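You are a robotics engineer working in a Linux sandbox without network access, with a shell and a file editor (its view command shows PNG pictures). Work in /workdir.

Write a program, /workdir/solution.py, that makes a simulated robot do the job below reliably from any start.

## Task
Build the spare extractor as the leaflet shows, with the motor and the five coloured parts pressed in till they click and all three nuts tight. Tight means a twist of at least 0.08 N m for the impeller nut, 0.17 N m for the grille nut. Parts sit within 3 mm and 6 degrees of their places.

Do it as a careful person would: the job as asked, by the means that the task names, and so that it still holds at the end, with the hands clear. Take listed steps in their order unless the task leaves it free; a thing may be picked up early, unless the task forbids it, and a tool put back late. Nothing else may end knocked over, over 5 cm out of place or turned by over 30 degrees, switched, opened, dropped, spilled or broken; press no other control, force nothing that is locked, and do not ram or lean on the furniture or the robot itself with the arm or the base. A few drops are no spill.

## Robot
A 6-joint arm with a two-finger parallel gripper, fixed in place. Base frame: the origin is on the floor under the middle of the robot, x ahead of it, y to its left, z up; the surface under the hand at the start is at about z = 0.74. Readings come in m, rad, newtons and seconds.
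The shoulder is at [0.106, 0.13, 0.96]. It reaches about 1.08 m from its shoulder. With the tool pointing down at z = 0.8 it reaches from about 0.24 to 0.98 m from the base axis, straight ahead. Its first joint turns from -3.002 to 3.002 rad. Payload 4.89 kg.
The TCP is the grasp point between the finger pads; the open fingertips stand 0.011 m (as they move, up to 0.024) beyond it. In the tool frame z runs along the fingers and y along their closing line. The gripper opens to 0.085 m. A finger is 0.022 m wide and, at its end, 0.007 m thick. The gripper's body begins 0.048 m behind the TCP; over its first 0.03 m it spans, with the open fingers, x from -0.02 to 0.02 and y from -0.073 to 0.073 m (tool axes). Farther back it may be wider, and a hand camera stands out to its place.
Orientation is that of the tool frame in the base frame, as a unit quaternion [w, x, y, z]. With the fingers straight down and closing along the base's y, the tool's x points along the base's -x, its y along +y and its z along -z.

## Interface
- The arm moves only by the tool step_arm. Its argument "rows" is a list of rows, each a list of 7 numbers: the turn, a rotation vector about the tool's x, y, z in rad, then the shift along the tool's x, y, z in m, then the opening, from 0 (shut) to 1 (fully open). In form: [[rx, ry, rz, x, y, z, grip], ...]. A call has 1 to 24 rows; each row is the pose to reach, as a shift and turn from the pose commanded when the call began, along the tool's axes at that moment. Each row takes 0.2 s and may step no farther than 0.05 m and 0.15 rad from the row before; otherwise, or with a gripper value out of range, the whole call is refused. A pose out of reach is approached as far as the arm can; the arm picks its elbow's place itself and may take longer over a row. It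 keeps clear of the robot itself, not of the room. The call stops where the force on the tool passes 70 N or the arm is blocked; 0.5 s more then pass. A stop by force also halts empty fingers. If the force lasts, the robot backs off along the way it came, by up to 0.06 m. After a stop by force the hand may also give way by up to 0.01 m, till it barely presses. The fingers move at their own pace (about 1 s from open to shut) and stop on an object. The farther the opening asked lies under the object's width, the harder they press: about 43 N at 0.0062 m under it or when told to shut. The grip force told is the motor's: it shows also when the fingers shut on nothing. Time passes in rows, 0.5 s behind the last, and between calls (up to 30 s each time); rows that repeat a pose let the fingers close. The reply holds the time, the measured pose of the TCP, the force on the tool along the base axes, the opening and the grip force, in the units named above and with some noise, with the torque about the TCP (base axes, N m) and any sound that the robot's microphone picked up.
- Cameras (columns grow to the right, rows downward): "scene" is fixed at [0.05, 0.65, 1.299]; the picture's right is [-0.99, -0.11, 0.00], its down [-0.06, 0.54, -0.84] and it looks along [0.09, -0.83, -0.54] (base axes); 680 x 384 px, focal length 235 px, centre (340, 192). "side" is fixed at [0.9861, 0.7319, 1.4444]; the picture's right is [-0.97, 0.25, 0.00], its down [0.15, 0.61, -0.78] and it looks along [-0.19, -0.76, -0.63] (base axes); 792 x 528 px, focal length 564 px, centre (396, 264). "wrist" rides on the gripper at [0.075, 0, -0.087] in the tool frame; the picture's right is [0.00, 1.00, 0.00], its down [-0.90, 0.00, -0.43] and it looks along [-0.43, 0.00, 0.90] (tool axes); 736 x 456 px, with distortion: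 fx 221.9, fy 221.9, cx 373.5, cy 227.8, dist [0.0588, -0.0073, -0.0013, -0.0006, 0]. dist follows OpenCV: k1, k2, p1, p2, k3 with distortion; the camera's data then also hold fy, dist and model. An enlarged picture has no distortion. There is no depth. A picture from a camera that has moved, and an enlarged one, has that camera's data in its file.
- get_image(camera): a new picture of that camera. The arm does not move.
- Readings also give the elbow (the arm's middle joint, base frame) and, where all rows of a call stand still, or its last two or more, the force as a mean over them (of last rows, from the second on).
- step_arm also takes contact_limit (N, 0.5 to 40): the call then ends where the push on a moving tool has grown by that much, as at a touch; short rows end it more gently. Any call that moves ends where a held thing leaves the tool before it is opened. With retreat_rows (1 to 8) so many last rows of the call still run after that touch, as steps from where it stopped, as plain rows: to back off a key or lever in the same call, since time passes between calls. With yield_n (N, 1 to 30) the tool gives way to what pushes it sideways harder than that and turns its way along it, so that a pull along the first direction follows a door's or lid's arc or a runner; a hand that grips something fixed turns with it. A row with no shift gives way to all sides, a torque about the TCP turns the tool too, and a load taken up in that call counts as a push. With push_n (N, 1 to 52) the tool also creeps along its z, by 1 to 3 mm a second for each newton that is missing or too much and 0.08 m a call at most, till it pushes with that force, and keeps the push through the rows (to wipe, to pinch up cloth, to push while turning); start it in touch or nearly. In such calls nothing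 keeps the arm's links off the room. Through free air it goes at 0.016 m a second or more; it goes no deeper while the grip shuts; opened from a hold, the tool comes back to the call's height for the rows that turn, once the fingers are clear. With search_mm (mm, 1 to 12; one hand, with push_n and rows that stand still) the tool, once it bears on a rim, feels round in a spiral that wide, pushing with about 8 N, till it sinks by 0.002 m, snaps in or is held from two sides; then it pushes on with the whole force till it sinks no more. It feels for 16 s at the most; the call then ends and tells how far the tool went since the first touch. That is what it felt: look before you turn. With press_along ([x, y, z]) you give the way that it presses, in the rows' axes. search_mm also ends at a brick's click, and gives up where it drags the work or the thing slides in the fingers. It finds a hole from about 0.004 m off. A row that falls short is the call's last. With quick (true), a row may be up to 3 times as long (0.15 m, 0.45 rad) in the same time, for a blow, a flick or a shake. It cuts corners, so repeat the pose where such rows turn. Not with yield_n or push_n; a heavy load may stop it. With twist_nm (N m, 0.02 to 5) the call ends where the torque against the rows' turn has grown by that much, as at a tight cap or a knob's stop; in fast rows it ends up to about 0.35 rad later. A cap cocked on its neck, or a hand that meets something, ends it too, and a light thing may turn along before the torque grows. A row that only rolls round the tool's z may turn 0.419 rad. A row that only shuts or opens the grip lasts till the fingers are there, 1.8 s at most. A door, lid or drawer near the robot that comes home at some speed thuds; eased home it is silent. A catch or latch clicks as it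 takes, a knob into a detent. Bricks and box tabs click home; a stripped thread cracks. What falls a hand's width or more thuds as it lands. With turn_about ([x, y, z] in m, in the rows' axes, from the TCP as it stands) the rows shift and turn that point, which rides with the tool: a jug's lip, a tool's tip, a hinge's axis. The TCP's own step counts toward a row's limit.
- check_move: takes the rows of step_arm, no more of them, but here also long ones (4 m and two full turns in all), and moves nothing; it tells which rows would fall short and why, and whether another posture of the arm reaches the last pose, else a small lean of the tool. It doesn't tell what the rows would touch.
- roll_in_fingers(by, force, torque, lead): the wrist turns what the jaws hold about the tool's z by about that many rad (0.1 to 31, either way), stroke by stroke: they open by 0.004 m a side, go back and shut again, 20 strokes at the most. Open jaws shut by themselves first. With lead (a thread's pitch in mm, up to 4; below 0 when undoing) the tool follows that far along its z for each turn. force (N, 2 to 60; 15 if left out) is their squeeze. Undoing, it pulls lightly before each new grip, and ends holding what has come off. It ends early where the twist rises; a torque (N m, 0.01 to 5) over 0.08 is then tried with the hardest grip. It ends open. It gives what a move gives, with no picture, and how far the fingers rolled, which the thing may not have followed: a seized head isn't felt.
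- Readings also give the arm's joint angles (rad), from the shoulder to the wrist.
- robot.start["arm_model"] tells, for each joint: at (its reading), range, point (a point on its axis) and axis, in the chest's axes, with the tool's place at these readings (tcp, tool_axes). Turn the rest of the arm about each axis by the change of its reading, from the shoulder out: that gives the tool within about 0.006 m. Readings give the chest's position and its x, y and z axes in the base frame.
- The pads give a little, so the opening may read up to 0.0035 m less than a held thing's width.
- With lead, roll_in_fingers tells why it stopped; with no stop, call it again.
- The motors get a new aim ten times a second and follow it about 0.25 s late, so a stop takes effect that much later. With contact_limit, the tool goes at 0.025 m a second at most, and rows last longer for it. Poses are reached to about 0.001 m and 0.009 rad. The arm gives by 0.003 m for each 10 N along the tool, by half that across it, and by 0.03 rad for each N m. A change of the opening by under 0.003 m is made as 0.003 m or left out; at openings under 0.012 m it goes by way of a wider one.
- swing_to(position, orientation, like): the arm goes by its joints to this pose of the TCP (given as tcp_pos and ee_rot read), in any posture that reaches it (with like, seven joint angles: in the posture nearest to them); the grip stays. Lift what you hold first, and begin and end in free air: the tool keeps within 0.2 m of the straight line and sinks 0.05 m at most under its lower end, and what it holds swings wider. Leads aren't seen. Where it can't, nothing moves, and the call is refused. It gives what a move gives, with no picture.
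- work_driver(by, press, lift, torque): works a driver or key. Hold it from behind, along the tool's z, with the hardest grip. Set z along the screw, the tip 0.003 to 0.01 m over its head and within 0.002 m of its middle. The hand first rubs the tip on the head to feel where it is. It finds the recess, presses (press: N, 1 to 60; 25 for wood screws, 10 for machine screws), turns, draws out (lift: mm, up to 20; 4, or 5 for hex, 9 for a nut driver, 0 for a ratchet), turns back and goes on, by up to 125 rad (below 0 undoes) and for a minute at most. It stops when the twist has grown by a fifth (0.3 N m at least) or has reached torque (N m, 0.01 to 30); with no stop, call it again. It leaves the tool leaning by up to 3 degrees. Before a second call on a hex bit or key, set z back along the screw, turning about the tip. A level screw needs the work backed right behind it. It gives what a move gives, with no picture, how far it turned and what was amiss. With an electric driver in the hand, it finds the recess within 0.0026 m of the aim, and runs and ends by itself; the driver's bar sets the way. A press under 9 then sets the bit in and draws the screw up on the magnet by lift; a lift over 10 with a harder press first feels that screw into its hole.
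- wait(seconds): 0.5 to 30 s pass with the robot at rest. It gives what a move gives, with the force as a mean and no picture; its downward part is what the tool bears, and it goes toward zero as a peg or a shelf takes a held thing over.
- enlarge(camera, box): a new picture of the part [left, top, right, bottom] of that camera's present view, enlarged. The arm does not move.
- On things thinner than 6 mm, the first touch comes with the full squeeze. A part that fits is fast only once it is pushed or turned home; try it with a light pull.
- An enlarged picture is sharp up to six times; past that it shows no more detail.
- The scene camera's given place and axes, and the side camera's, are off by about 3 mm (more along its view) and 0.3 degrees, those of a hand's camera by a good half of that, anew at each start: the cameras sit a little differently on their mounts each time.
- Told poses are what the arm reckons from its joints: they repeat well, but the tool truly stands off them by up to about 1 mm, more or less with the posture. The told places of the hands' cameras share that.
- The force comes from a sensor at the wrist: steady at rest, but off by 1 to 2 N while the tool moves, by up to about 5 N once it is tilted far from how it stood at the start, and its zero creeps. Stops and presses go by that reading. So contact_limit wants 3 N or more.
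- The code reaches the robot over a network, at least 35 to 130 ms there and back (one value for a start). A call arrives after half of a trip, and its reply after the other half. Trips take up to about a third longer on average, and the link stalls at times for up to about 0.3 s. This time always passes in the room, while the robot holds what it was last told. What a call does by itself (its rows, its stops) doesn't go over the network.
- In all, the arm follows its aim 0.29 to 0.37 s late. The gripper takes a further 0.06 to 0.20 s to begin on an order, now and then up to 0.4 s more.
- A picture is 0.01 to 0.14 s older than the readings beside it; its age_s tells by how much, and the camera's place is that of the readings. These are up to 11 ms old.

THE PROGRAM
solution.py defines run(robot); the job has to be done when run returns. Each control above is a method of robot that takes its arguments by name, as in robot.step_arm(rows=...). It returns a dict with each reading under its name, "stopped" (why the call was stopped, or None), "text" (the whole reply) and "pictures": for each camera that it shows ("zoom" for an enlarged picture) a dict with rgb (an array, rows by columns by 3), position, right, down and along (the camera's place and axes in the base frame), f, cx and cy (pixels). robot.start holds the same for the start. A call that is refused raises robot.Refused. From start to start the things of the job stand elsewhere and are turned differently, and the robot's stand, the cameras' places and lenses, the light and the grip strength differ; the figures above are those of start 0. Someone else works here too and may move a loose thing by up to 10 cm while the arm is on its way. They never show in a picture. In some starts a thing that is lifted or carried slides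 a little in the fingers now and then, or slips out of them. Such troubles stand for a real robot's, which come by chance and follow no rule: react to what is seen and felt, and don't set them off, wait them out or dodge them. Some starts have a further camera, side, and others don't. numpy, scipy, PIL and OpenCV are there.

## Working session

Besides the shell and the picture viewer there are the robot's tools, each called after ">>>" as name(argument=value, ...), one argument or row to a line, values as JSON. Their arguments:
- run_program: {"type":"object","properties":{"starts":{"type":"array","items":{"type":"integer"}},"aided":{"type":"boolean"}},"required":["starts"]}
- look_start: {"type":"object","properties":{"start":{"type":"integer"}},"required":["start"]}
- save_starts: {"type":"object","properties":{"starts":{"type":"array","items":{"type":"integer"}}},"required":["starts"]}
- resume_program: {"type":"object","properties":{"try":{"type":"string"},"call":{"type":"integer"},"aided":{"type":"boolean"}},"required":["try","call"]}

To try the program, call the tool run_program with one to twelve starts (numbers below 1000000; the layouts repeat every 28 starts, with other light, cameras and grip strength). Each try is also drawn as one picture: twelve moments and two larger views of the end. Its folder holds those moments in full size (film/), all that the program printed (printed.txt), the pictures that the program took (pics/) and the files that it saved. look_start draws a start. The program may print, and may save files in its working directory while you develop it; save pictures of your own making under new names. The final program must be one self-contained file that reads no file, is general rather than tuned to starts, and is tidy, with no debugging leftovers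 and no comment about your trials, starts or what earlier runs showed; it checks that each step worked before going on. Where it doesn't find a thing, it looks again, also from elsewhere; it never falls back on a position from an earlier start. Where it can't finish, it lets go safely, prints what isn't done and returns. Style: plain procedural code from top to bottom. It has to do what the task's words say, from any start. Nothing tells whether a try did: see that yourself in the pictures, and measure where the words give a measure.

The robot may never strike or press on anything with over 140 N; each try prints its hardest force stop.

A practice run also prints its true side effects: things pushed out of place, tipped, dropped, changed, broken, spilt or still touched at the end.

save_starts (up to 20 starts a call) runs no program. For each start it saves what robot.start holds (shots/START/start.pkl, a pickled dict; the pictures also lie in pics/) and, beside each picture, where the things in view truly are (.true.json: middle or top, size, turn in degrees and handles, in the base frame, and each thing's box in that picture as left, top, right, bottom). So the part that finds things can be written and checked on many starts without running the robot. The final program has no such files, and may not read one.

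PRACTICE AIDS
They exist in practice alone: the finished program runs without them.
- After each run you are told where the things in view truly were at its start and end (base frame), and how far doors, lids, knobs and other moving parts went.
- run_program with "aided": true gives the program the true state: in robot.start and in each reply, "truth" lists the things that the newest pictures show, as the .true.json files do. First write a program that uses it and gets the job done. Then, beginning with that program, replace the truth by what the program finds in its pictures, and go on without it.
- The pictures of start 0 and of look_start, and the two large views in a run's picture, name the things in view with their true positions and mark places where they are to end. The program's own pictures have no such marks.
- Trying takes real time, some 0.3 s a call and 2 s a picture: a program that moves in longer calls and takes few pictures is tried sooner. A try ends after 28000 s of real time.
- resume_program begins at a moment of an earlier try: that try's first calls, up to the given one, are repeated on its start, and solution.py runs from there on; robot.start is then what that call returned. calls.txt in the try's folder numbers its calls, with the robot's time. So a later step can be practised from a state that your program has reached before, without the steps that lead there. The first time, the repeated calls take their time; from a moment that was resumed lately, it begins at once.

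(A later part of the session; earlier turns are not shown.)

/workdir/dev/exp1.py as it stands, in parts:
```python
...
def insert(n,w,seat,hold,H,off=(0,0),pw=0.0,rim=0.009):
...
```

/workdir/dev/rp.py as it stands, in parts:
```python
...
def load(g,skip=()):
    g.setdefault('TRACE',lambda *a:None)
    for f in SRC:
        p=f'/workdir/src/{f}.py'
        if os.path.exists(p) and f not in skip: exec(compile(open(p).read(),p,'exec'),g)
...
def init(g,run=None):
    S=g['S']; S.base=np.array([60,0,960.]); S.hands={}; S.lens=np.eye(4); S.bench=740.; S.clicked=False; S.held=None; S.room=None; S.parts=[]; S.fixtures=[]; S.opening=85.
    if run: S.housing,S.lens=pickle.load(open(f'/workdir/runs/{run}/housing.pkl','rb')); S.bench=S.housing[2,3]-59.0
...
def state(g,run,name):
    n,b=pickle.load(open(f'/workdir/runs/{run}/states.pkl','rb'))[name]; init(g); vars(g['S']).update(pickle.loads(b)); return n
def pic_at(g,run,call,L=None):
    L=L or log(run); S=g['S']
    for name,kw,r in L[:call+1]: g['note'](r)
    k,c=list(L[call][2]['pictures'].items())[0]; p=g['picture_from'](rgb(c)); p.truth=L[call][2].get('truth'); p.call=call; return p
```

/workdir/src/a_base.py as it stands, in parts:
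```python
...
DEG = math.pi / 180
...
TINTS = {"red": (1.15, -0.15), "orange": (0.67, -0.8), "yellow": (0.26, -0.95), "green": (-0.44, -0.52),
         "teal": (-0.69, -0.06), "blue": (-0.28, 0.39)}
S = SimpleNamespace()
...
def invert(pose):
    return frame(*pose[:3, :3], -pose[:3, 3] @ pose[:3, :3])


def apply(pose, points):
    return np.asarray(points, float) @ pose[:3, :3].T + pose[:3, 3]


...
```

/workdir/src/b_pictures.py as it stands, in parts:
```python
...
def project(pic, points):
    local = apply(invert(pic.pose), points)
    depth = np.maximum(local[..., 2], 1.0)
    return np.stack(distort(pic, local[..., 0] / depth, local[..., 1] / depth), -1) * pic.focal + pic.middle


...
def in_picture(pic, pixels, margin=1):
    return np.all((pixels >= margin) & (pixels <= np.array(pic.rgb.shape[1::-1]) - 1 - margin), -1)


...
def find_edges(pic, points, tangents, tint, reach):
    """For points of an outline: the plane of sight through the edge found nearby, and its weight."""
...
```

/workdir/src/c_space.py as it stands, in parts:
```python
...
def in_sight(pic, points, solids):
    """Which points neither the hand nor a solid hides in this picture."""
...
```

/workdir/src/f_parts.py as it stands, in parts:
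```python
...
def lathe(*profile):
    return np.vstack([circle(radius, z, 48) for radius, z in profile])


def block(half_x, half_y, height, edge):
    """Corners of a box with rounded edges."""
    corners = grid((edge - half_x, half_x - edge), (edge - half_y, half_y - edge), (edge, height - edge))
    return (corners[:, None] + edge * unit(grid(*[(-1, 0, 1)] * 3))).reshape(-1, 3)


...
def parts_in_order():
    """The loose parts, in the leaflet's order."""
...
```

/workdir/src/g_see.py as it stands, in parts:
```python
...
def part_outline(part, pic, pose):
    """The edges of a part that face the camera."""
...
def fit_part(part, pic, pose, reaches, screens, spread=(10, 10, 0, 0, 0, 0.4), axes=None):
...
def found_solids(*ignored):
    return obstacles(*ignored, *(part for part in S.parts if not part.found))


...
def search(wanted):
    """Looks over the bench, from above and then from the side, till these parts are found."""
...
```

```bash
cd /workdir; grep -h "housing" runs/019_*/trace.txt; grep "impeller q" runs/019_start8/trace.txt; grep -h " letter" runs/019_*/trace.txt | awk '{print $(NF-1)}' | sort -n | tr '\n' ' '; echo; for r in runs/019_*; do echo -n "$r: "; grep chamfer $r/trace.txt | awk '{printf "%s %s/%s; ", substr($3,1,3), $(NF-2), $(NF-1)}'; echo; done
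cat > /tmp/t11.py <<'E'
import sys,re,collections; sys.path.insert(0,'/workdir/dev'); from rp import *; load(globals())
np.set_printoptions(precision=2,suppress=True,linewidth=200)
D=collections.defaultdict(list); Q=collections.defaultdict(list)
for run in sorted(os.path.basename(r) for r in glob.glob('/workdir/runs/019_*')):
    state(globals(),run,'inspected'); L=log(run); T=open(f'/workdir/runs/{run}/trace.txt').read().split('\n')
    for i,part in enumerate(S.parts):
        c=[l for l in T if f'identify {part.name} q' in l]
        for l in c:
            e=np.array(re.search(r'err \[(.*?)\]',l).group(1).split(),float) if 'err [' in l else [99,99]
            Q[part.name[-9:],np.hypot(*e[:2])<5].append(float(re.search(r' q (\S+)',l).group(1)))
        if not part.found: continue
        pic=pic_at(globals(),run,int(c[-1].split()[0]),L); pic.rgb=pic.rgb.astype(np.float16); D[min(i,10)].append((pic,part.pose,found_solids(part),S.bench,S.bench_chroma))
pickle.dump(dict(D),open('/tmp/cal.pkl','wb'))
for k in sorted(Q): print(k,len(Q[k]),np.sort(Q[k])[[0,1%len(Q[k]),len(Q[k])//2,-1]])
E
python /tmp/t11.py
```

```text
25 housing [ 800.91 -233.16  799.22] [   0.     -0.   -135.03] lens [-0.23  0.33  0.08] [ 2.26 -0.19 -1.61]
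26 housing [ 834.56 -126.23  799.92] [  -0.      0.   -135.01] lens [ 0.65  0.77 -3.31] [ 0.62  0.63 -1.16]
26 housing [ 834.37 -339.45  799.32] [   0.     -0.   -134.93] lens [ 0.86  1.62 -0.7 ] [ 2.09  2.41 -3.06]
25 housing [730.53   0.41 799.32] [ -0.     0.   -89.95] lens [-1.19  0.38 -1.67] [ 1.61 -2.06 -2.37]
24 housing [728.02 -92.48 799.52] [  -0.      0.   -135.13] lens [-0.37  0.78 -2.04] [-2.92 -0.92  0.24]
26 housing [ 869.42 -304.98  799.52] [   0.      0.   -135.31] lens [-0.96  1.2   2.96] [ 0.44 -2.33  5.26]
26 housing [ 834.62 -127.2   798.92] [  -0.    0. -135.] lens [-0.57 -0.34 -2.39] [-3.2  -1.16 -2.56]
25 housing [ 869.26 -162.78  798.82] [   0.     -0.   -135.15] lens [-0.33  0.5   2.66] [0.56 3.39 7.19]
48 identify impeller q 0.16 sup 0.16 like 1.00 out 0.00 seen 0.50 up 1.00 grain 0.55 err [ 21.14 -30.59  -0.17] 0.40
110 identify impeller q 0.20 sup 0.20 like 1.00 out 0.00 seen 0.58 up 1.00 grain 0.55 err [ 21.25 -31.62  -0.17] 0.40
-0.01 -0.01 0.00 0.01 0.02 0.02 0.03 0.03 0.04 0.05 0.88 0.92 0.92 0.93 0.94 0.94 0.94 0.94 0.94 0.95 0.95 0.95 0.96 0.96 
runs/019_start1: cap 69/71; pil 52/78; pil 32/65; cap 33/6; 
runs/019_start11: pil 66/74; cap 39/67; pil 49/17; pil 23/35; cap 22/49; 
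runs/019_start14: cap 49/32; pil 98/79; pil 30/49; cap 76/69; cap 48/68; 
runs/019_start15: cap 60/63; pil 30/37; pil 47/23; pil 21/45; cap 9/39; 
runs/019_start20: cap 52/55; pil 28/16; pil 24/47; cap 42/15; cap 26/58; 
runs/019_start5: cap 40/50; pil 42/35; pil 24/42; cap 39/24; cap 13/10; 
runs/019_start8: cap 47/50; pil 18/40; pil 23/55; cap 64/87; cap 4/32; 
runs/019_start9: cap 70/42; pil 49/28; pil 12/45; cap 8/39; 
('capacitor', np.False_) 3 [0.   0.   0.   0.88]
('capacitor', np.True_) 19 [0.71 0.81 0.94 0.99]
('eller nut', np.False_) 6 [0.13 0.25 0.3  0.47]
('eller nut', np.True_) 17 [0.64 0.64 0.7  0.8 ]
('grille', np.True_) 16 [0.65 0.71 0.78 0.86]
('ilot lamp', np.True_) 18 [0.84 0.85 0.94 0.98]
('impeller', np.False_) 4 [0.15 0.16 0.2  0.42]
('impeller', np.True_) 18 [0.1  0.16 0.56 0.78]
('motor', np.True_) 17 [0.38 0.4  0.52 0.62]
('nal block', np.True_) 18 [0.51 0.65 0.86 0.96]
('nlet ring', np.True_) 16 [0.49 0.6  0.74 0.93]
('rille nut', np.False_) 1 [0.41 0.41 0.41 0.41]
('rille nut', np.True_) 33 [0.23 0.65 0.9  0.98]
('timer', np.True_) 22 [0.6  0.62 0.83 0.94]
('ty sensor', np.True_) 24 [0.6  0.6  0.83 0.96]
```

```bash
cd /workdir; cat > /tmp/t12.py <<'E'
import sys,collections; sys.path.insert(0,'/workdir/dev'); from rp import *; load(globals()); init(globals())
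np.set_printoptions(precision=2,suppress=True,linewidth=200)
D=pickle.load(open('/tmp/cal.pkl','rb')); parts=parts_in_order()
for i in sorted(D):
    part=parts[i]; B=collections.defaultdict(list); sup=[]
    for pic,pose,scr,S.bench,S.bench_chroma in D[i]:
        pic.rgb=pic.rgb.astype(np.float32)
        fit=fit_part(part,pic,pose,(2,1),scr); sup.append(fit.support); pose=fit.pose
        pts,tg=part_outline(part,pic,pose); pl=apply(pose,pts); ok=in_picture(pic,project(pic,pl),6)&in_sight(pic,pl,scr); pts,tg,pl=pts[ok],tg[ok],pl[ok]
        planes,w,ps=find_edges(pic,pl,tg@pose[:3,:3].T,TINTS.get(part.look) if part.hulls else None,1)
        e=np.sum(planes*apply(invert(pic.pose),pl),1)
        for p,t,x in zip(pts,tg,e):
            ax='z' if abs(t[2])>.9 else 'ring'
            if i<3: key=('xyz'[np.argmax(abs(t))],'x' if abs(abs(p[0])-part.solids[0][3])<1.1 else '','y' if abs(abs(p[1])-part.solids[0][4])<1.1 else '','z' if abs(p[2]-13.5)>12.4 else '')
            elif i==9: key=('hole' if abs(p[0])<82 and abs(p[1])<9 else 'side',round(p[2]/32))
            else: key=(ax,round(np.hypot(p[0],p[1])*2)/2,int(p[2]//11*11) if ax=='z' else round(p[2]))
            B[key].append(x)
    print(part.name,np.mean(sup).round(2),'; '.join(f'{k} n{len(v)} {np.median(v):.2f}±{np.median(abs(v-np.median(v))):.2f}' for k,v in sorted(B.items()) if len(v)>35))
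E
python /tmp/t12.py
```

```text
terminal block 0.9 ('x', '', 'y', 'z') n514 0.11±0.03; ('z', 'x', 'y', '') n325 0.10±0.03
humidity sensor 0.77 ('x', '', 'y', 'z') n401 0.20±0.09; ('y', 'x', '', 'z') n127 0.17±0.05; ('z', 'x', 'y', '') n350 0.11±0.05
timer 0.83 ('x', '', 'y', 'z') n472 0.14±0.05; ('y', 'x', '', 'z') n72 0.16±0.02; ('z', 'x', 'y', '') n318 0.12±0.02
pilot lamp 0.98 ('ring', 5.0, 27) n123 -0.04±0.02; ('ring', 5.5, 0) n133 -0.04±0.02; ('z', 7.0, 0) n221 -0.06±0.01; ('z', 7.0, 11) n255 -0.05±0.02; ('z', 7.0, 22) n69 -0.06±0.03
capacitor 0.98 ('ring', 8.0, 27) n172 -0.04±0.02; ('ring', 8.5, 0) n160 -0.03±0.02; ('z', 10.0, 0) n181 -0.02±0.03; ('z', 10.0, 11) n217 -0.01±0.02; ('z', 10.0, 22) n62 -0.01±0.02
motor 0.64 ('ring', 18.0, 0) n134 0.17±0.09; ('ring', 19.0, 44) n141 0.38±0.26; ('ring', 20.0, 12) n176 -0.23±0.07; ('ring', 20.0, 32) n176 0.12±0.06; ('z', 3.0, 44) n66 0.11±0.16; ('z', 3.0, 55) n87 0.27±0.17; ('z', 3.0, 66) n46 0.41±0.21; ('z', 20.0, 0) n73 0.08±0.09; ('z', 20.0, 11) n85 0.19±0.14; ('z', 20.0, 22) n85 0.17±0.14; ('z', 20.0, 33) n78 0.06±0.08
inlet ring 0.91 ('ring', 48.5, 28) n480 -0.04±0.05; ('ring', 51.5, 28) n1544 0.06±0.08
impeller 0.55 ('ring', 3.5, 24) n112 0.16±0.10; ('ring', 17.5, 24) n364 -0.12±0.17
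impeller nut 0.68 ('ring', 3.0, 13) n189 0.22±0.16; ('ring', 12.0, 13) n420 -0.25±0.19; ('ring', 12.5, 12) n847 0.11±0.21
grille 0.75 ('hole', 1) n256 0.70±0.25; ('side', 1) n845 -0.36±0.18
first grille nut 0.97 ('ring', 3.0, 14) n448 0.09±0.02; ('ring', 11.0, 14) n960 -0.04±0.01
```

```bash
cd /workdir; cat > /tmp/t13.py <<'E'
import sys,collections; sys.path.insert(0,'/workdir/dev'); from rp import *; load(globals()); init(globals())
np.set_printoptions(precision=2,suppress=True,linewidth=200)
D=pickle.load(open('/tmp/cal.pkl','rb')); parts=parts_in_order()
TN=['terminal block','humidity sensor','timer module']
for i in range(3):
    out=[]
    for pic,pose,*_ in D[i]:
        t=[t for t in pic.truth if t['name']==TN[i]]
        if t: y=t[0]['yaw']*DEG; out.append(round(np.degrees(np.arccos(np.clip(pose[:3,2]@[np.sin(y),-np.cos(y),0],-1,1)))))
    print(TN[i],out)
def score(i,part):
    m=[]
    for pic,pose,scr,S.bench,S.bench_chroma in D[i]:
        pic.rgb=pic.rgb.astype(np.float32); f=fit_part(part,pic,pose,(1.5,1),scr); m.append(f.support)
    return np.mean(m)
for i in range(3):
    p=parts[i]; hx,hy=p.solids[0][3:5]; R=[]
    for d in (0,.1,.2):
        for dz in (0,.1):
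            for e in (1,1.3,1.6):
                p.hulls=[block(hx-d,hy-d,27-2*dz,e)+Z*dz]; R.append((round(score(i,p),3),d,dz,e))
    print(sorted(R)[-4:])
p=parts[7]
print(sorted((round(score(7,SimpleNamespace(**{**vars(p),'rims':[(r,z,0),(b,z,0)]})),2),r,z,b) for r in (16.8,17.1,17.4,17.7,18) for z in (23.5,24,24.5,25) for b in (3.1,3.3))[-5:])
p=parts[8]
print(sorted((round(score(8,SimpleNamespace(**{**vars(p),'rims':[(r,z,0),(b,z,0)]})),2),r,z,b) for r in (11.9,12.1,12.3) for z in (12.5,13,13.5) for b in (2.8,3))[-5:])
p=parts[5]
print(sorted((round(score(5,SimpleNamespace(**{**vars(p),'bands':[(r,12.2),(r,31.9)],'hulls':[lathe((r-2,f),(r,2),(r,t-c),(r-c,t)),lathe((s,46),(s,71),(s-.5,80))]})),2),r,t,c,s,f) for r in (19.7,19.85) for t in (43.6,44) for c in (1,2) for s in (2.4,2.6) for f in (0,.15))[-5:])
E
python /tmp/t13.py
```

```text
terminal block [0, 0, 0, 0, 1, 0, 0, 1]
humidity sensor [1, 0, 0, 0, 180, 1, 1, 0]
timer module [1, 0, 0, 1, 0, 0, 0, 1]
[(np.float64(0.978), 0, 0.1, 1.3), (np.float64(0.979), 0.1, 0.1, 1.3), (np.float64(0.981), 0, 0, 1.6), (np.float64(0.981), 0.1, 0.1, 1)]
[(np.float64(0.919), 0.2, 0.1, 1), (np.float64(0.923), 0, 0, 1.6), (np.float64(0.926), 0.1, 0, 1.3), (np.float64(0.932), 0.1, 0.1, 1.3)]
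[(np.float64(0.952), 0, 0.1, 1.3), (np.float64(0.955), 0.1, 0, 1.3), (np.float64(0.96), 0, 0, 1.6), (np.float64(0.97), 0.1, 0.1, 1.3)]
[(np.float64(0.86), 18, 24, 3.1), (np.float64(0.86), 18, 24.5, 3.3), (np.float64(0.87), 18, 24.5, 3.1), (np.float64(0.87), 18, 25, 3.3), (np.float64(0.88), 18, 25, 3.1)]
[(np.float64(0.74), 12.3, 12.5, 2.8), (np.float64(0.74), 12.3, 13, 3), (np.float64(0.74), 12.3, 13.5, 3), (np.float64(0.75), 12.3, 13, 2.8), (np.float64(0.75), 12.3, 13.5, 2.8)]
[(np.float64(0.62), 19.85, 43.6, 1, 2.6, 0.15), (np.float64(0.62), 19.85, 43.6, 2, 2.4, 0), (np.float64(0.62), 19.85, 43.6, 2, 2.4, 0.15), (np.float64(0.62), 19.85, 43.6, 2, 2.6, 0), (np.float64(0.62), 19.85, 43.6, 2, 2.6, 0.15)]
```

```bash
cd /workdir; ls; ls src dev; wc -l src/*; cat build.sh; cat src/a_base.py src/b_pictures.py
```

```text
__pycache__
build.sh
dev
pics
runs
shots
solution.py
src
start0
dev:
P0.pkl
a.png
b.png
crops.py
exp1.py
fit0.py
housings.pkl
lay.py
lib0.py
m_scene_0.png
m_scene_18.png
m_scene_27.png
m_scene_9.png
m_side_0.png
m_side_18.png
m_side_27.png
m_side_9.png
m_wrist_0.png
m_wrist_18.png
m_wrist_27.png
m_wrist_9.png
mont.py
rp.py
show.sh
t.py
tile.py
truth.py

src:
a_base.py
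b_pictures.py
c_space.py
d_housing.py
debug.py
e_bench.py
f_parts.py
g_see.py
x_collect.py
  181 src/a_base.py
  165 src/b_pictures.py
  222 src/c_space.py
  143 src/d_housing.py
   52 src/debug.py
   91 src/e_bench.py
  111 src/f_parts.py
  256 src/g_see.py
   22 src/x_collect.py
 1243 total
#!/bin/bash
# usage: build.sh [final] files...
cd /workdir/src; cat "$@" > /workdir/solution.py; python -m py_compile /workdir/solution.py && wc -l /workdir/solution.py
"""Builds the extractor fan that the leaflet shows.

The hand camera finds the housing and the loose parts by fitting their outlines to its pictures.
Each part is stood up if it lies, carried to its seat, lowered by touch and pressed or screwed home.
Lengths are in millimetres; a pose is a 4 x 4 matrix in the base frame.
"""
import itertools
import math
from types import SimpleNamespace

import cv2
import numpy as np
from scipy.spatial.transform import Rotation

X, Y, Z = np.eye(3)
DEG = math.pi / 180

# Arm: upper arm, forearm, sideways offset of the wrist, wrist link and tool length.
UPPER, FORE, SIDE, WRIST, TOOL = 425.0, 392.0, 134.0, 100.0, 242.2
JOINT_LOW = np.array([-2.9, -0.35, 0.1, -0.4, 0.45, -3.0])
JOINT_HIGH = np.array([2.9, 1.9, 2.7, 3.3, 2.7, 3.0])
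OPEN = 85.0

# Housing frame: origin in the middle of the plate's top, x along the studs, y towards the leaflet.
PLATE_HEIGHT, PLATE_HALF, STUD_X, SOCKET_HEIGHT = 59.0, 95.0, 76.0, 8.6
SOCKETS = [(-64, 72, 20.6, 8.6, 2.35), (68, -70, 13.6, 9.6, 2.35), (-66, -70, 18.6, 11.6, 2.35),
           (0, -75, 7.4, None, 3.0), (68, 68, 10.4, None, 3.0)]

# Logarithms of red and of blue over green, less those of the bench.
TINTS = {"red": (1.15, -0.15), "orange": (0.67, -0.8), "yellow": (0.26, -0.95), "green": (-0.44, -0.52),
         "teal": (-0.69, -0.06), "blue": (-0.28, 0.39)}

S = SimpleNamespace()


class Trouble(Exception):
    """A step did not go as planned."""


# ---------------------------------------------------------------- geometry

def unit(v):
    return v / (np.linalg.norm(v, axis=-1, keepdims=True) + 1e-12)


def shift(v):
    pose = np.eye(4)
    pose[:3, 3] = v
    return pose


def turn(rotation_vector):
    pose = np.eye(4)
    pose[:3, :3] = cv2.Rodrigues(np.asarray(rotation_vector, float))[0]
    return pose


def turn_about(point, rotation_vector):
    return shift(point) @ turn(rotation_vector) @ shift(-point)


def frame(x, y, z, origin):
    pose = np.eye(4)
    pose[:3] = np.column_stack([x, y, z, origin])
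    return pose


def invert(pose):
    return frame(*pose[:3, :3], -pose[:3, 3] @ pose[:3, :3])


def apply(pose, points):
    return np.asarray(points, float) @ pose[:3, :3].T + pose[:3, 3]


def heading(angle):
    return np.array([math.cos(angle), math.sin(angle), 0.0])


def rotation_of(pose):
    return Rotation.from_matrix(pose[:3, :3]).as_rotvec()


def gap_between(a, b):
    """Distance and angle between two poses."""
    cosine = (np.sum(a[:3, :3] * b[:3, :3]) - 1) / 2
    return np.linalg.norm(a[:3, 3] - b[:3, 3]), math.acos(min(1.0, max(-1.0, cosine)))


def circle(radius, z, count, x=0.0, y=0.0):
    angles = (np.arange(count) + 0.3) * 2 * math.pi / count
    return np.column_stack([x + radius * np.cos(angles), y + radius * np.sin(angles), np.full(count, z)])


def grid(xs, ys, zs):
    return np.array(list(itertools.product(xs, ys, zs)), float)


def solid(low, high, half_x, half_y=None, x=0.0, y=0.0, bore=0.0):
    """An upright box, or a cylinder if half_y is left out, with a bore if one is given."""
    if half_y is None:
        return [x, y, (low + high) / 2, 0, 0, (high - low) / 2, half_x, bore]
    return [x, y, (low + high) / 2, half_x, half_y, (high - low) / 2, 0, bore]


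# ---------------------------------------------------------------- arm and hand

def arm_frames(joints):
    """Elbow, the three wrist joints and the tool pose at these joint angles."""
    q1, q2, q3, q4, q5, q6 = joints
    out, side, pitch = heading(q1), heading(q1 + math.pi / 2), q2 + q3 - q4
    elbow = S.base + UPPER * (out * math.sin(q2) + Z * math.cos(q2))
    first = elbow + FORE * (out * math.sin(q2 + q3) + Z * math.cos(q2 + q3))
    second = first + SIDE * side
    third = second + WRIST * (out * math.cos(pitch) - Z * math.sin(pitch))
    tool = turn(Z * q1) @ turn(Y * pitch) @ turn(X * (math.pi / 2 - q5)) @ turn(-Z * q6) @ np.diag([-1., 1, -1, 1])
    tool[:3, 3] = third + TOOL * tool[:3, 2]
    return elbow, first, second, third, tool


def joints_for(tool):
    """Joint angles, elbow up, that reach this tool pose; None if there are none."""
    wrist = tool[:3, 3] - TOOL * tool[:3, 2] - S.base
    radius = math.hypot(wrist[0], wrist[1])
    if radius < 2 * SIDE:
        return None
    q1 = math.atan2(wrist[1], wrist[0]) - math.asin(SIDE / radius)
    out, side, along = heading(q1), heading(q1 + math.pi / 2), tool[:3, 2]
    pitch = math.atan2(-along @ out, -along[2])
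    a = math.sqrt(radius ** 2 - SIDE ** 2) - WRIST * math.cos(pitch)
    b = wrist[2] + WRIST * math.sin(pitch)
    bend = (a * a + b * b - UPPER ** 2 - FORE ** 2) / (2 * UPPER * FORE)
    if abs(bend) > 1:
        return None
    q3 = math.acos(bend)
    q2 = math.atan2(a, b) - math.atan2(FORE * math.sin(q3), UPPER + FORE * math.cos(q3))
    link = out * math.cos(pitch) - Z * math.sin(pitch)
    q6 = math.atan2(link @ tool[:3, 1], -link @ tool[:3, 0])
    joints = np.array([q1, q2, q3, q2 + q3 - pitch, math.acos(min(1.0, max(-1.0, along @ side))), q6])
    return joints if np.all(joints >= JOINT_LOW) and np.all(joints <= JOINT_HIGH) else None


def fingertip(width):
    """How far the fingertips stand beyond the TCP at this opening."""
    return math.sqrt(57 ** 2 - (width / 2 - 6) ** 2) - 33


def bar(start, end, radius, half_x):
    """Spheres (x, y, z, radius) that fill a link of the hand, given by its two ends in y and z."""
    start, end, reach = np.array(start, float), np.array(end, float), half_x - 0.8 * radius
    along = np.linspace(start, end, int(np.linalg.norm(end - start) / (1.4 * radius)) + 2)
    across = np.linspace(-reach, reach, int(2 * reach / (1.6 * radius)) + 2) if reach > 1 else [0.0]
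    return [[x, y, z, radius] for x in across for y, z in along]


def hand_spheres(width):
    """The hand at this opening as spheres in the tool frame."""
    width = round(width)
    if width not in S.hands:
        y, tip, swing = width / 2, fingertip(width), (38 - 45 * width / OPEN) * DEG
        knuckle, crank = (y + 25.5, tip - 51), (30.6 + 31.8 * math.cos(swing), -83.5 + 31.8 * math.sin(swing))
        finger = np.array([[x, y + dy, tip, 0] for x in (-11, 0, 11) for dy in (0, 7)]
                          + bar((y + 3.5, tip - 3.5), (y + 3.5, tip - 36), 3.5, 11)
                          + bar((y + 8.5, tip - 10), (y + 9, tip - 38), 4.5, 11)
                          + bar((y + 9, tip - 44), knuckle, 7, 14) + bar(knuckle, crank, 8, 14)
                          + bar(crank, (30.6, -83.5), 9, 14) + bar((y + 7.5, tip - 44.5), (13.2, -77.5), 6.5, 19.5))
        body = (bar((-30, -62), (30, -62), 14, 21) + bar((-26, -88), (26, -88), 20, 34)
                + [[0, 0, z, 44] for z in range(-125, -250, -30)]
                + [[-42, v, z, 17] for v in (-12, 12) for z in (-94, -114)]
                + [[x, v, z, 11] for v in (-7, 7) for x, z in ((72, -101), (78, -111), (93, -104), (85, -89), (55, -110))])
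        S.hands[width] = np.vstack([finger, finger * [1, -1, 1, 1], body])
    return S.hands[width]


def robot_spheres(joints, width):
    """Hand, wrist and forearm as spheres in the base frame, and the tool pose."""
    elbow, first, second, third, tool = arm_frames(joints)
    hand = hand_spheres(width)
    links = np.vstack([np.linspace(first, elbow, 9), np.linspace(1.15 * first - 0.15 * second, second, 4),
                       np.linspace(1.2 * second - 0.2 * third, third, 4)])
    return np.vstack([apply(tool, hand[:, :3]), links]), np.r_[hand[:, 3], np.full(len(links), 56.0)], tool


# ---------------------------------------------------------------- pictures

def picture_from(data, on_hand=True):
    told = frame(data["right"], data["down"], data["along"], np.array(data["position"]) * 1000)
    return SimpleNamespace(rgb=cv2.GaussianBlur(data["rgb"].astype(np.float32) + 4, (0, 0), 0.8),
                           told=told, pose=told @ S.lens if on_hand else told, tool=S.tool, width=S.width,
                           focal=np.array([data["f"], data.get("fy", data["f"])]),
                           middle=np.array([data["cx"], data["cy"]]) - 0.5, dist=data.get("dist"))


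def distort(pic, x, y):
    if pic.dist is None:
        return x, y
    k1, k2, p1, p2, k3 = pic.dist
    r2 = np.minimum(x * x + y * y, 5.0)
    k = 1 + r2 * (k1 + r2 * (k2 + r2 * k3))
    return x * k + 2 * p1 * x * y + p2 * (r2 + 2 * x * x), y * k + p1 * (r2 + 2 * y * y) + 2 * p2 * x * y


def project(pic, points):
    local = apply(invert(pic.pose), points)
    depth = np.maximum(local[..., 2], 1.0)
    return np.stack(distort(pic, local[..., 0] / depth, local[..., 1] / depth), -1) * pic.focal + pic.middle


def rays(pic, pixels):
    """Directions, in the camera's axes, of these pixels."""
    seen = (pixels - pic.middle) / pic.focal
    true = seen.copy()
    for _ in range(0 if pic.dist is None else 6):
        true += seen - np.stack(distort(pic, true[..., 0], true[..., 1]), -1)
    return np.concatenate([true, np.ones_like(true[..., :1])], -1)


def in_picture(pic, pixels, margin=1):
    return np.all((pixels >= margin) & (pixels <= np.array(pic.rgb.shape[1::-1]) - 1 - margin), -1)


def sample(image, pixels):
    return cv2.remap(image, pixels.astype(np.float32), None, cv2.INTER_LINEAR, borderMode=cv2.BORDER_REPLICATE)


def chroma(rgb):
    return np.log(rgb[..., ::2] / rgb[..., 1:2])


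def lightness(rgb):
    return np.log(rgb.mean(-1))


def plan_view(pic, origin, half, step):
    """The picture laid flat on the plane of origin: the plane's points, their pixels and their colours."""
    line = np.arange(-half, half + 0.1, step)
    x, y = np.meshgrid(line, line)
    points = apply(origin, np.stack([x, y, 0 * x], -1))
    pixels = project(pic, points)
    return points, pixels, sample(pic.rgb, pixels)


def wide_picture():
    return picture_from(note(S.robot.get_image(camera="wrist"))["pictures"]["wrist"])


def close_picture(target, radius):
    """An enlarged picture of the hand camera that shows this much around a point."""
    S.camera.pose = S.tool @ S.mount @ S.lens
    pixel = project(S.camera, target)
    size = np.array(S.camera.rgb.shape[1::-1], float)
    depth = apply(invert(S.camera.pose), target)[2]
    half = size / 2 * np.clip(radius / depth * S.camera.focal[0] / (size[1] / 2), 1 / 6, 0.9)
    pixel = np.clip(pixel, half, size - half)
    box = [int(v) for v in (*(pixel - half), *(pixel + half))]
    return picture_from(note(S.robot.enlarge(camera="wrist", box=box))["pictures"]["zoom"])


# ---------------------------------------------------------------- fitting outlines to pictures

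def contrast(profile, tint):
    """How much each step outwards along these colour profiles looks like the thing's edge."""
    light = np.gradient(lightness(profile), axis=1)
    colour = np.gradient(chroma(profile), axis=1)
    if tint == "dark":
        return light
    if tint is None:
        return np.hypot(light, 2.5 * (colour[..., 0] - colour[..., 1]))
    return -colour @ unit(np.array(tint))


def find_edges(pic, points, tangents, tint, reach):
    """For points of an outline: the plane of sight through the edge found nearby, and its weight."""
    pixels = project(pic, points)
    along = unit(project(pic, points + 0.1 * tangents) - pixels)
    across = along[:, ::-1] * [-1, 1]
    pixel_size = np.median(apply(invert(pic.pose), points)[:, 2]) / pic.focal[0]
    span = max(2.5, reach / pixel_size)
    stride = max(0.5, span / 40)
    steps = np.arange(-span - 2, span + 2.1, stride)
    lines = pixels[:, None] + steps[:, None] * across[:, None]
    profile = sum(sample(pic.rgb, lines + side * along[:, None]) for side in (-1.5, 0, 1.5)) / 3
    strength = contrast(profile, tint) / stride
    best = np.argmax(np.minimum(strength, 0.2 + 0.1 * strength) * np.exp(-0.5 * (steps / span) ** 2), axis=1)
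    offset, strength = steps[best], strength[np.arange(len(best)), best]
    slope = np.gradient(profile, axis=1)
    change = np.sum(slope ** 2, -1) + 1e-3
    if isinstance(tint, tuple):
        change -= 0.97 * (slope @ unit(np.exp(np.insert(S.bench_chroma + tint, 1, 0)))) ** 2
    for _ in range(3):
        window = change * np.exp(-0.5 * ((steps - offset[:, None]) / (1.0 + stride)) ** 2)
        offset = window @ steps / window.sum(1)
    found = pixels + offset[:, None] * across
    planes = unit(np.cross(rays(pic, found), rays(pic, found + along)))
    return planes, np.clip((strength - 0.015) / 0.035, 0, 1), pixel_size


def fit_outline(pics, outline, tint, pose, spread, reaches, screens, axes=None, calibrate=False):
    """Moves a pose till its outline lies on the pictures' edges.

    spread is the prior of the shifts (mm) and turns (rad) along axes; screens are solids that hide edges.
    With calibrate the hand camera's mount is corrected too. Returns the pose and how well it fits.
    """
    prior = 1 / (np.r_[spread, [2.0] * 3, [0.004] * 3] * np.r_[[1] * 6, [calibrate] * 6] + 1e-7) ** 2
    moved = np.r_[np.zeros(6), S.lens[:3, 3], rotation_of(S.lens)] * calibrate
    axes = np.eye(3) if axes is None else axes
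    fit = SimpleNamespace(pose=pose, support=0.0, share=0.0, misfit=np.inf)
    for reach in reaches:
        matches, total = [], 0
        for pic in pics:
            points, tangents = outline(pic, pose)
            if not len(points):
                continue
            placed = apply(pose, points)
            seen = in_picture(pic, project(pic, placed), 6) & in_sight(pic, placed, screens)
            total += len(points)
            if seen.sum() >= 5:
                edges = find_edges(pic, placed[seen], tangents[seen] @ pose[:3, :3].T, tint, reach)
                matches.append((pic, points[seen], *edges))
        if not matches:
            return fit
        for _ in range(4):
            rows, errors, weights, scales = [], [], [], []
            centre = apply(pose, np.vstack([match[1] for match in matches]).mean(0))
            for pic, points, planes, weight, pixel_size in matches:
                placed = apply(pose, points)
                local, normals = apply(invert(pic.pose), placed), planes @ pic.pose[:3, :3].T
                rows.append(np.hstack([normals @ axes, np.cross(placed - centre, normals) @ axes,
                                       -planes, -np.cross(local, planes)]))
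                errors.append(np.sum(planes * local, 1))
                weights.append(weight)
                scales.append(np.full(len(points), max(0.2, 0.6 * pixel_size)))
            rows, errors, weights, scales = (np.concatenate(v) for v in (rows, errors, weights, scales))
            trust = weights / (1 + (errors / np.maximum(scales, reach / 4)) ** 2) / (2 * scales) ** 2
            step = -np.linalg.solve(rows.T @ (rows * trust[:, None]) + np.diag(prior),
                                    rows.T @ (trust * errors) + prior * moved)
            moved += step
            pose = shift(axes @ step[:3]) @ turn_about(centre, axes @ step[3:6]) @ pose
            if calibrate:
                S.lens = S.lens @ shift(step[6:9]) @ turn(step[9:])
                for pic in pics:
                    pic.pose = pic.told @ S.lens
        fit = SimpleNamespace(pose=pose, share=len(errors) / total,
                              support=np.mean(weights * np.exp(-0.5 * (errors / (1.5 * scales)) ** 2)),
                              misfit=np.sum(np.log1p((np.where(weights > 0.3, np.minimum(abs(errors), 1), 1) / 0.12) ** 2)))
    return fit
```

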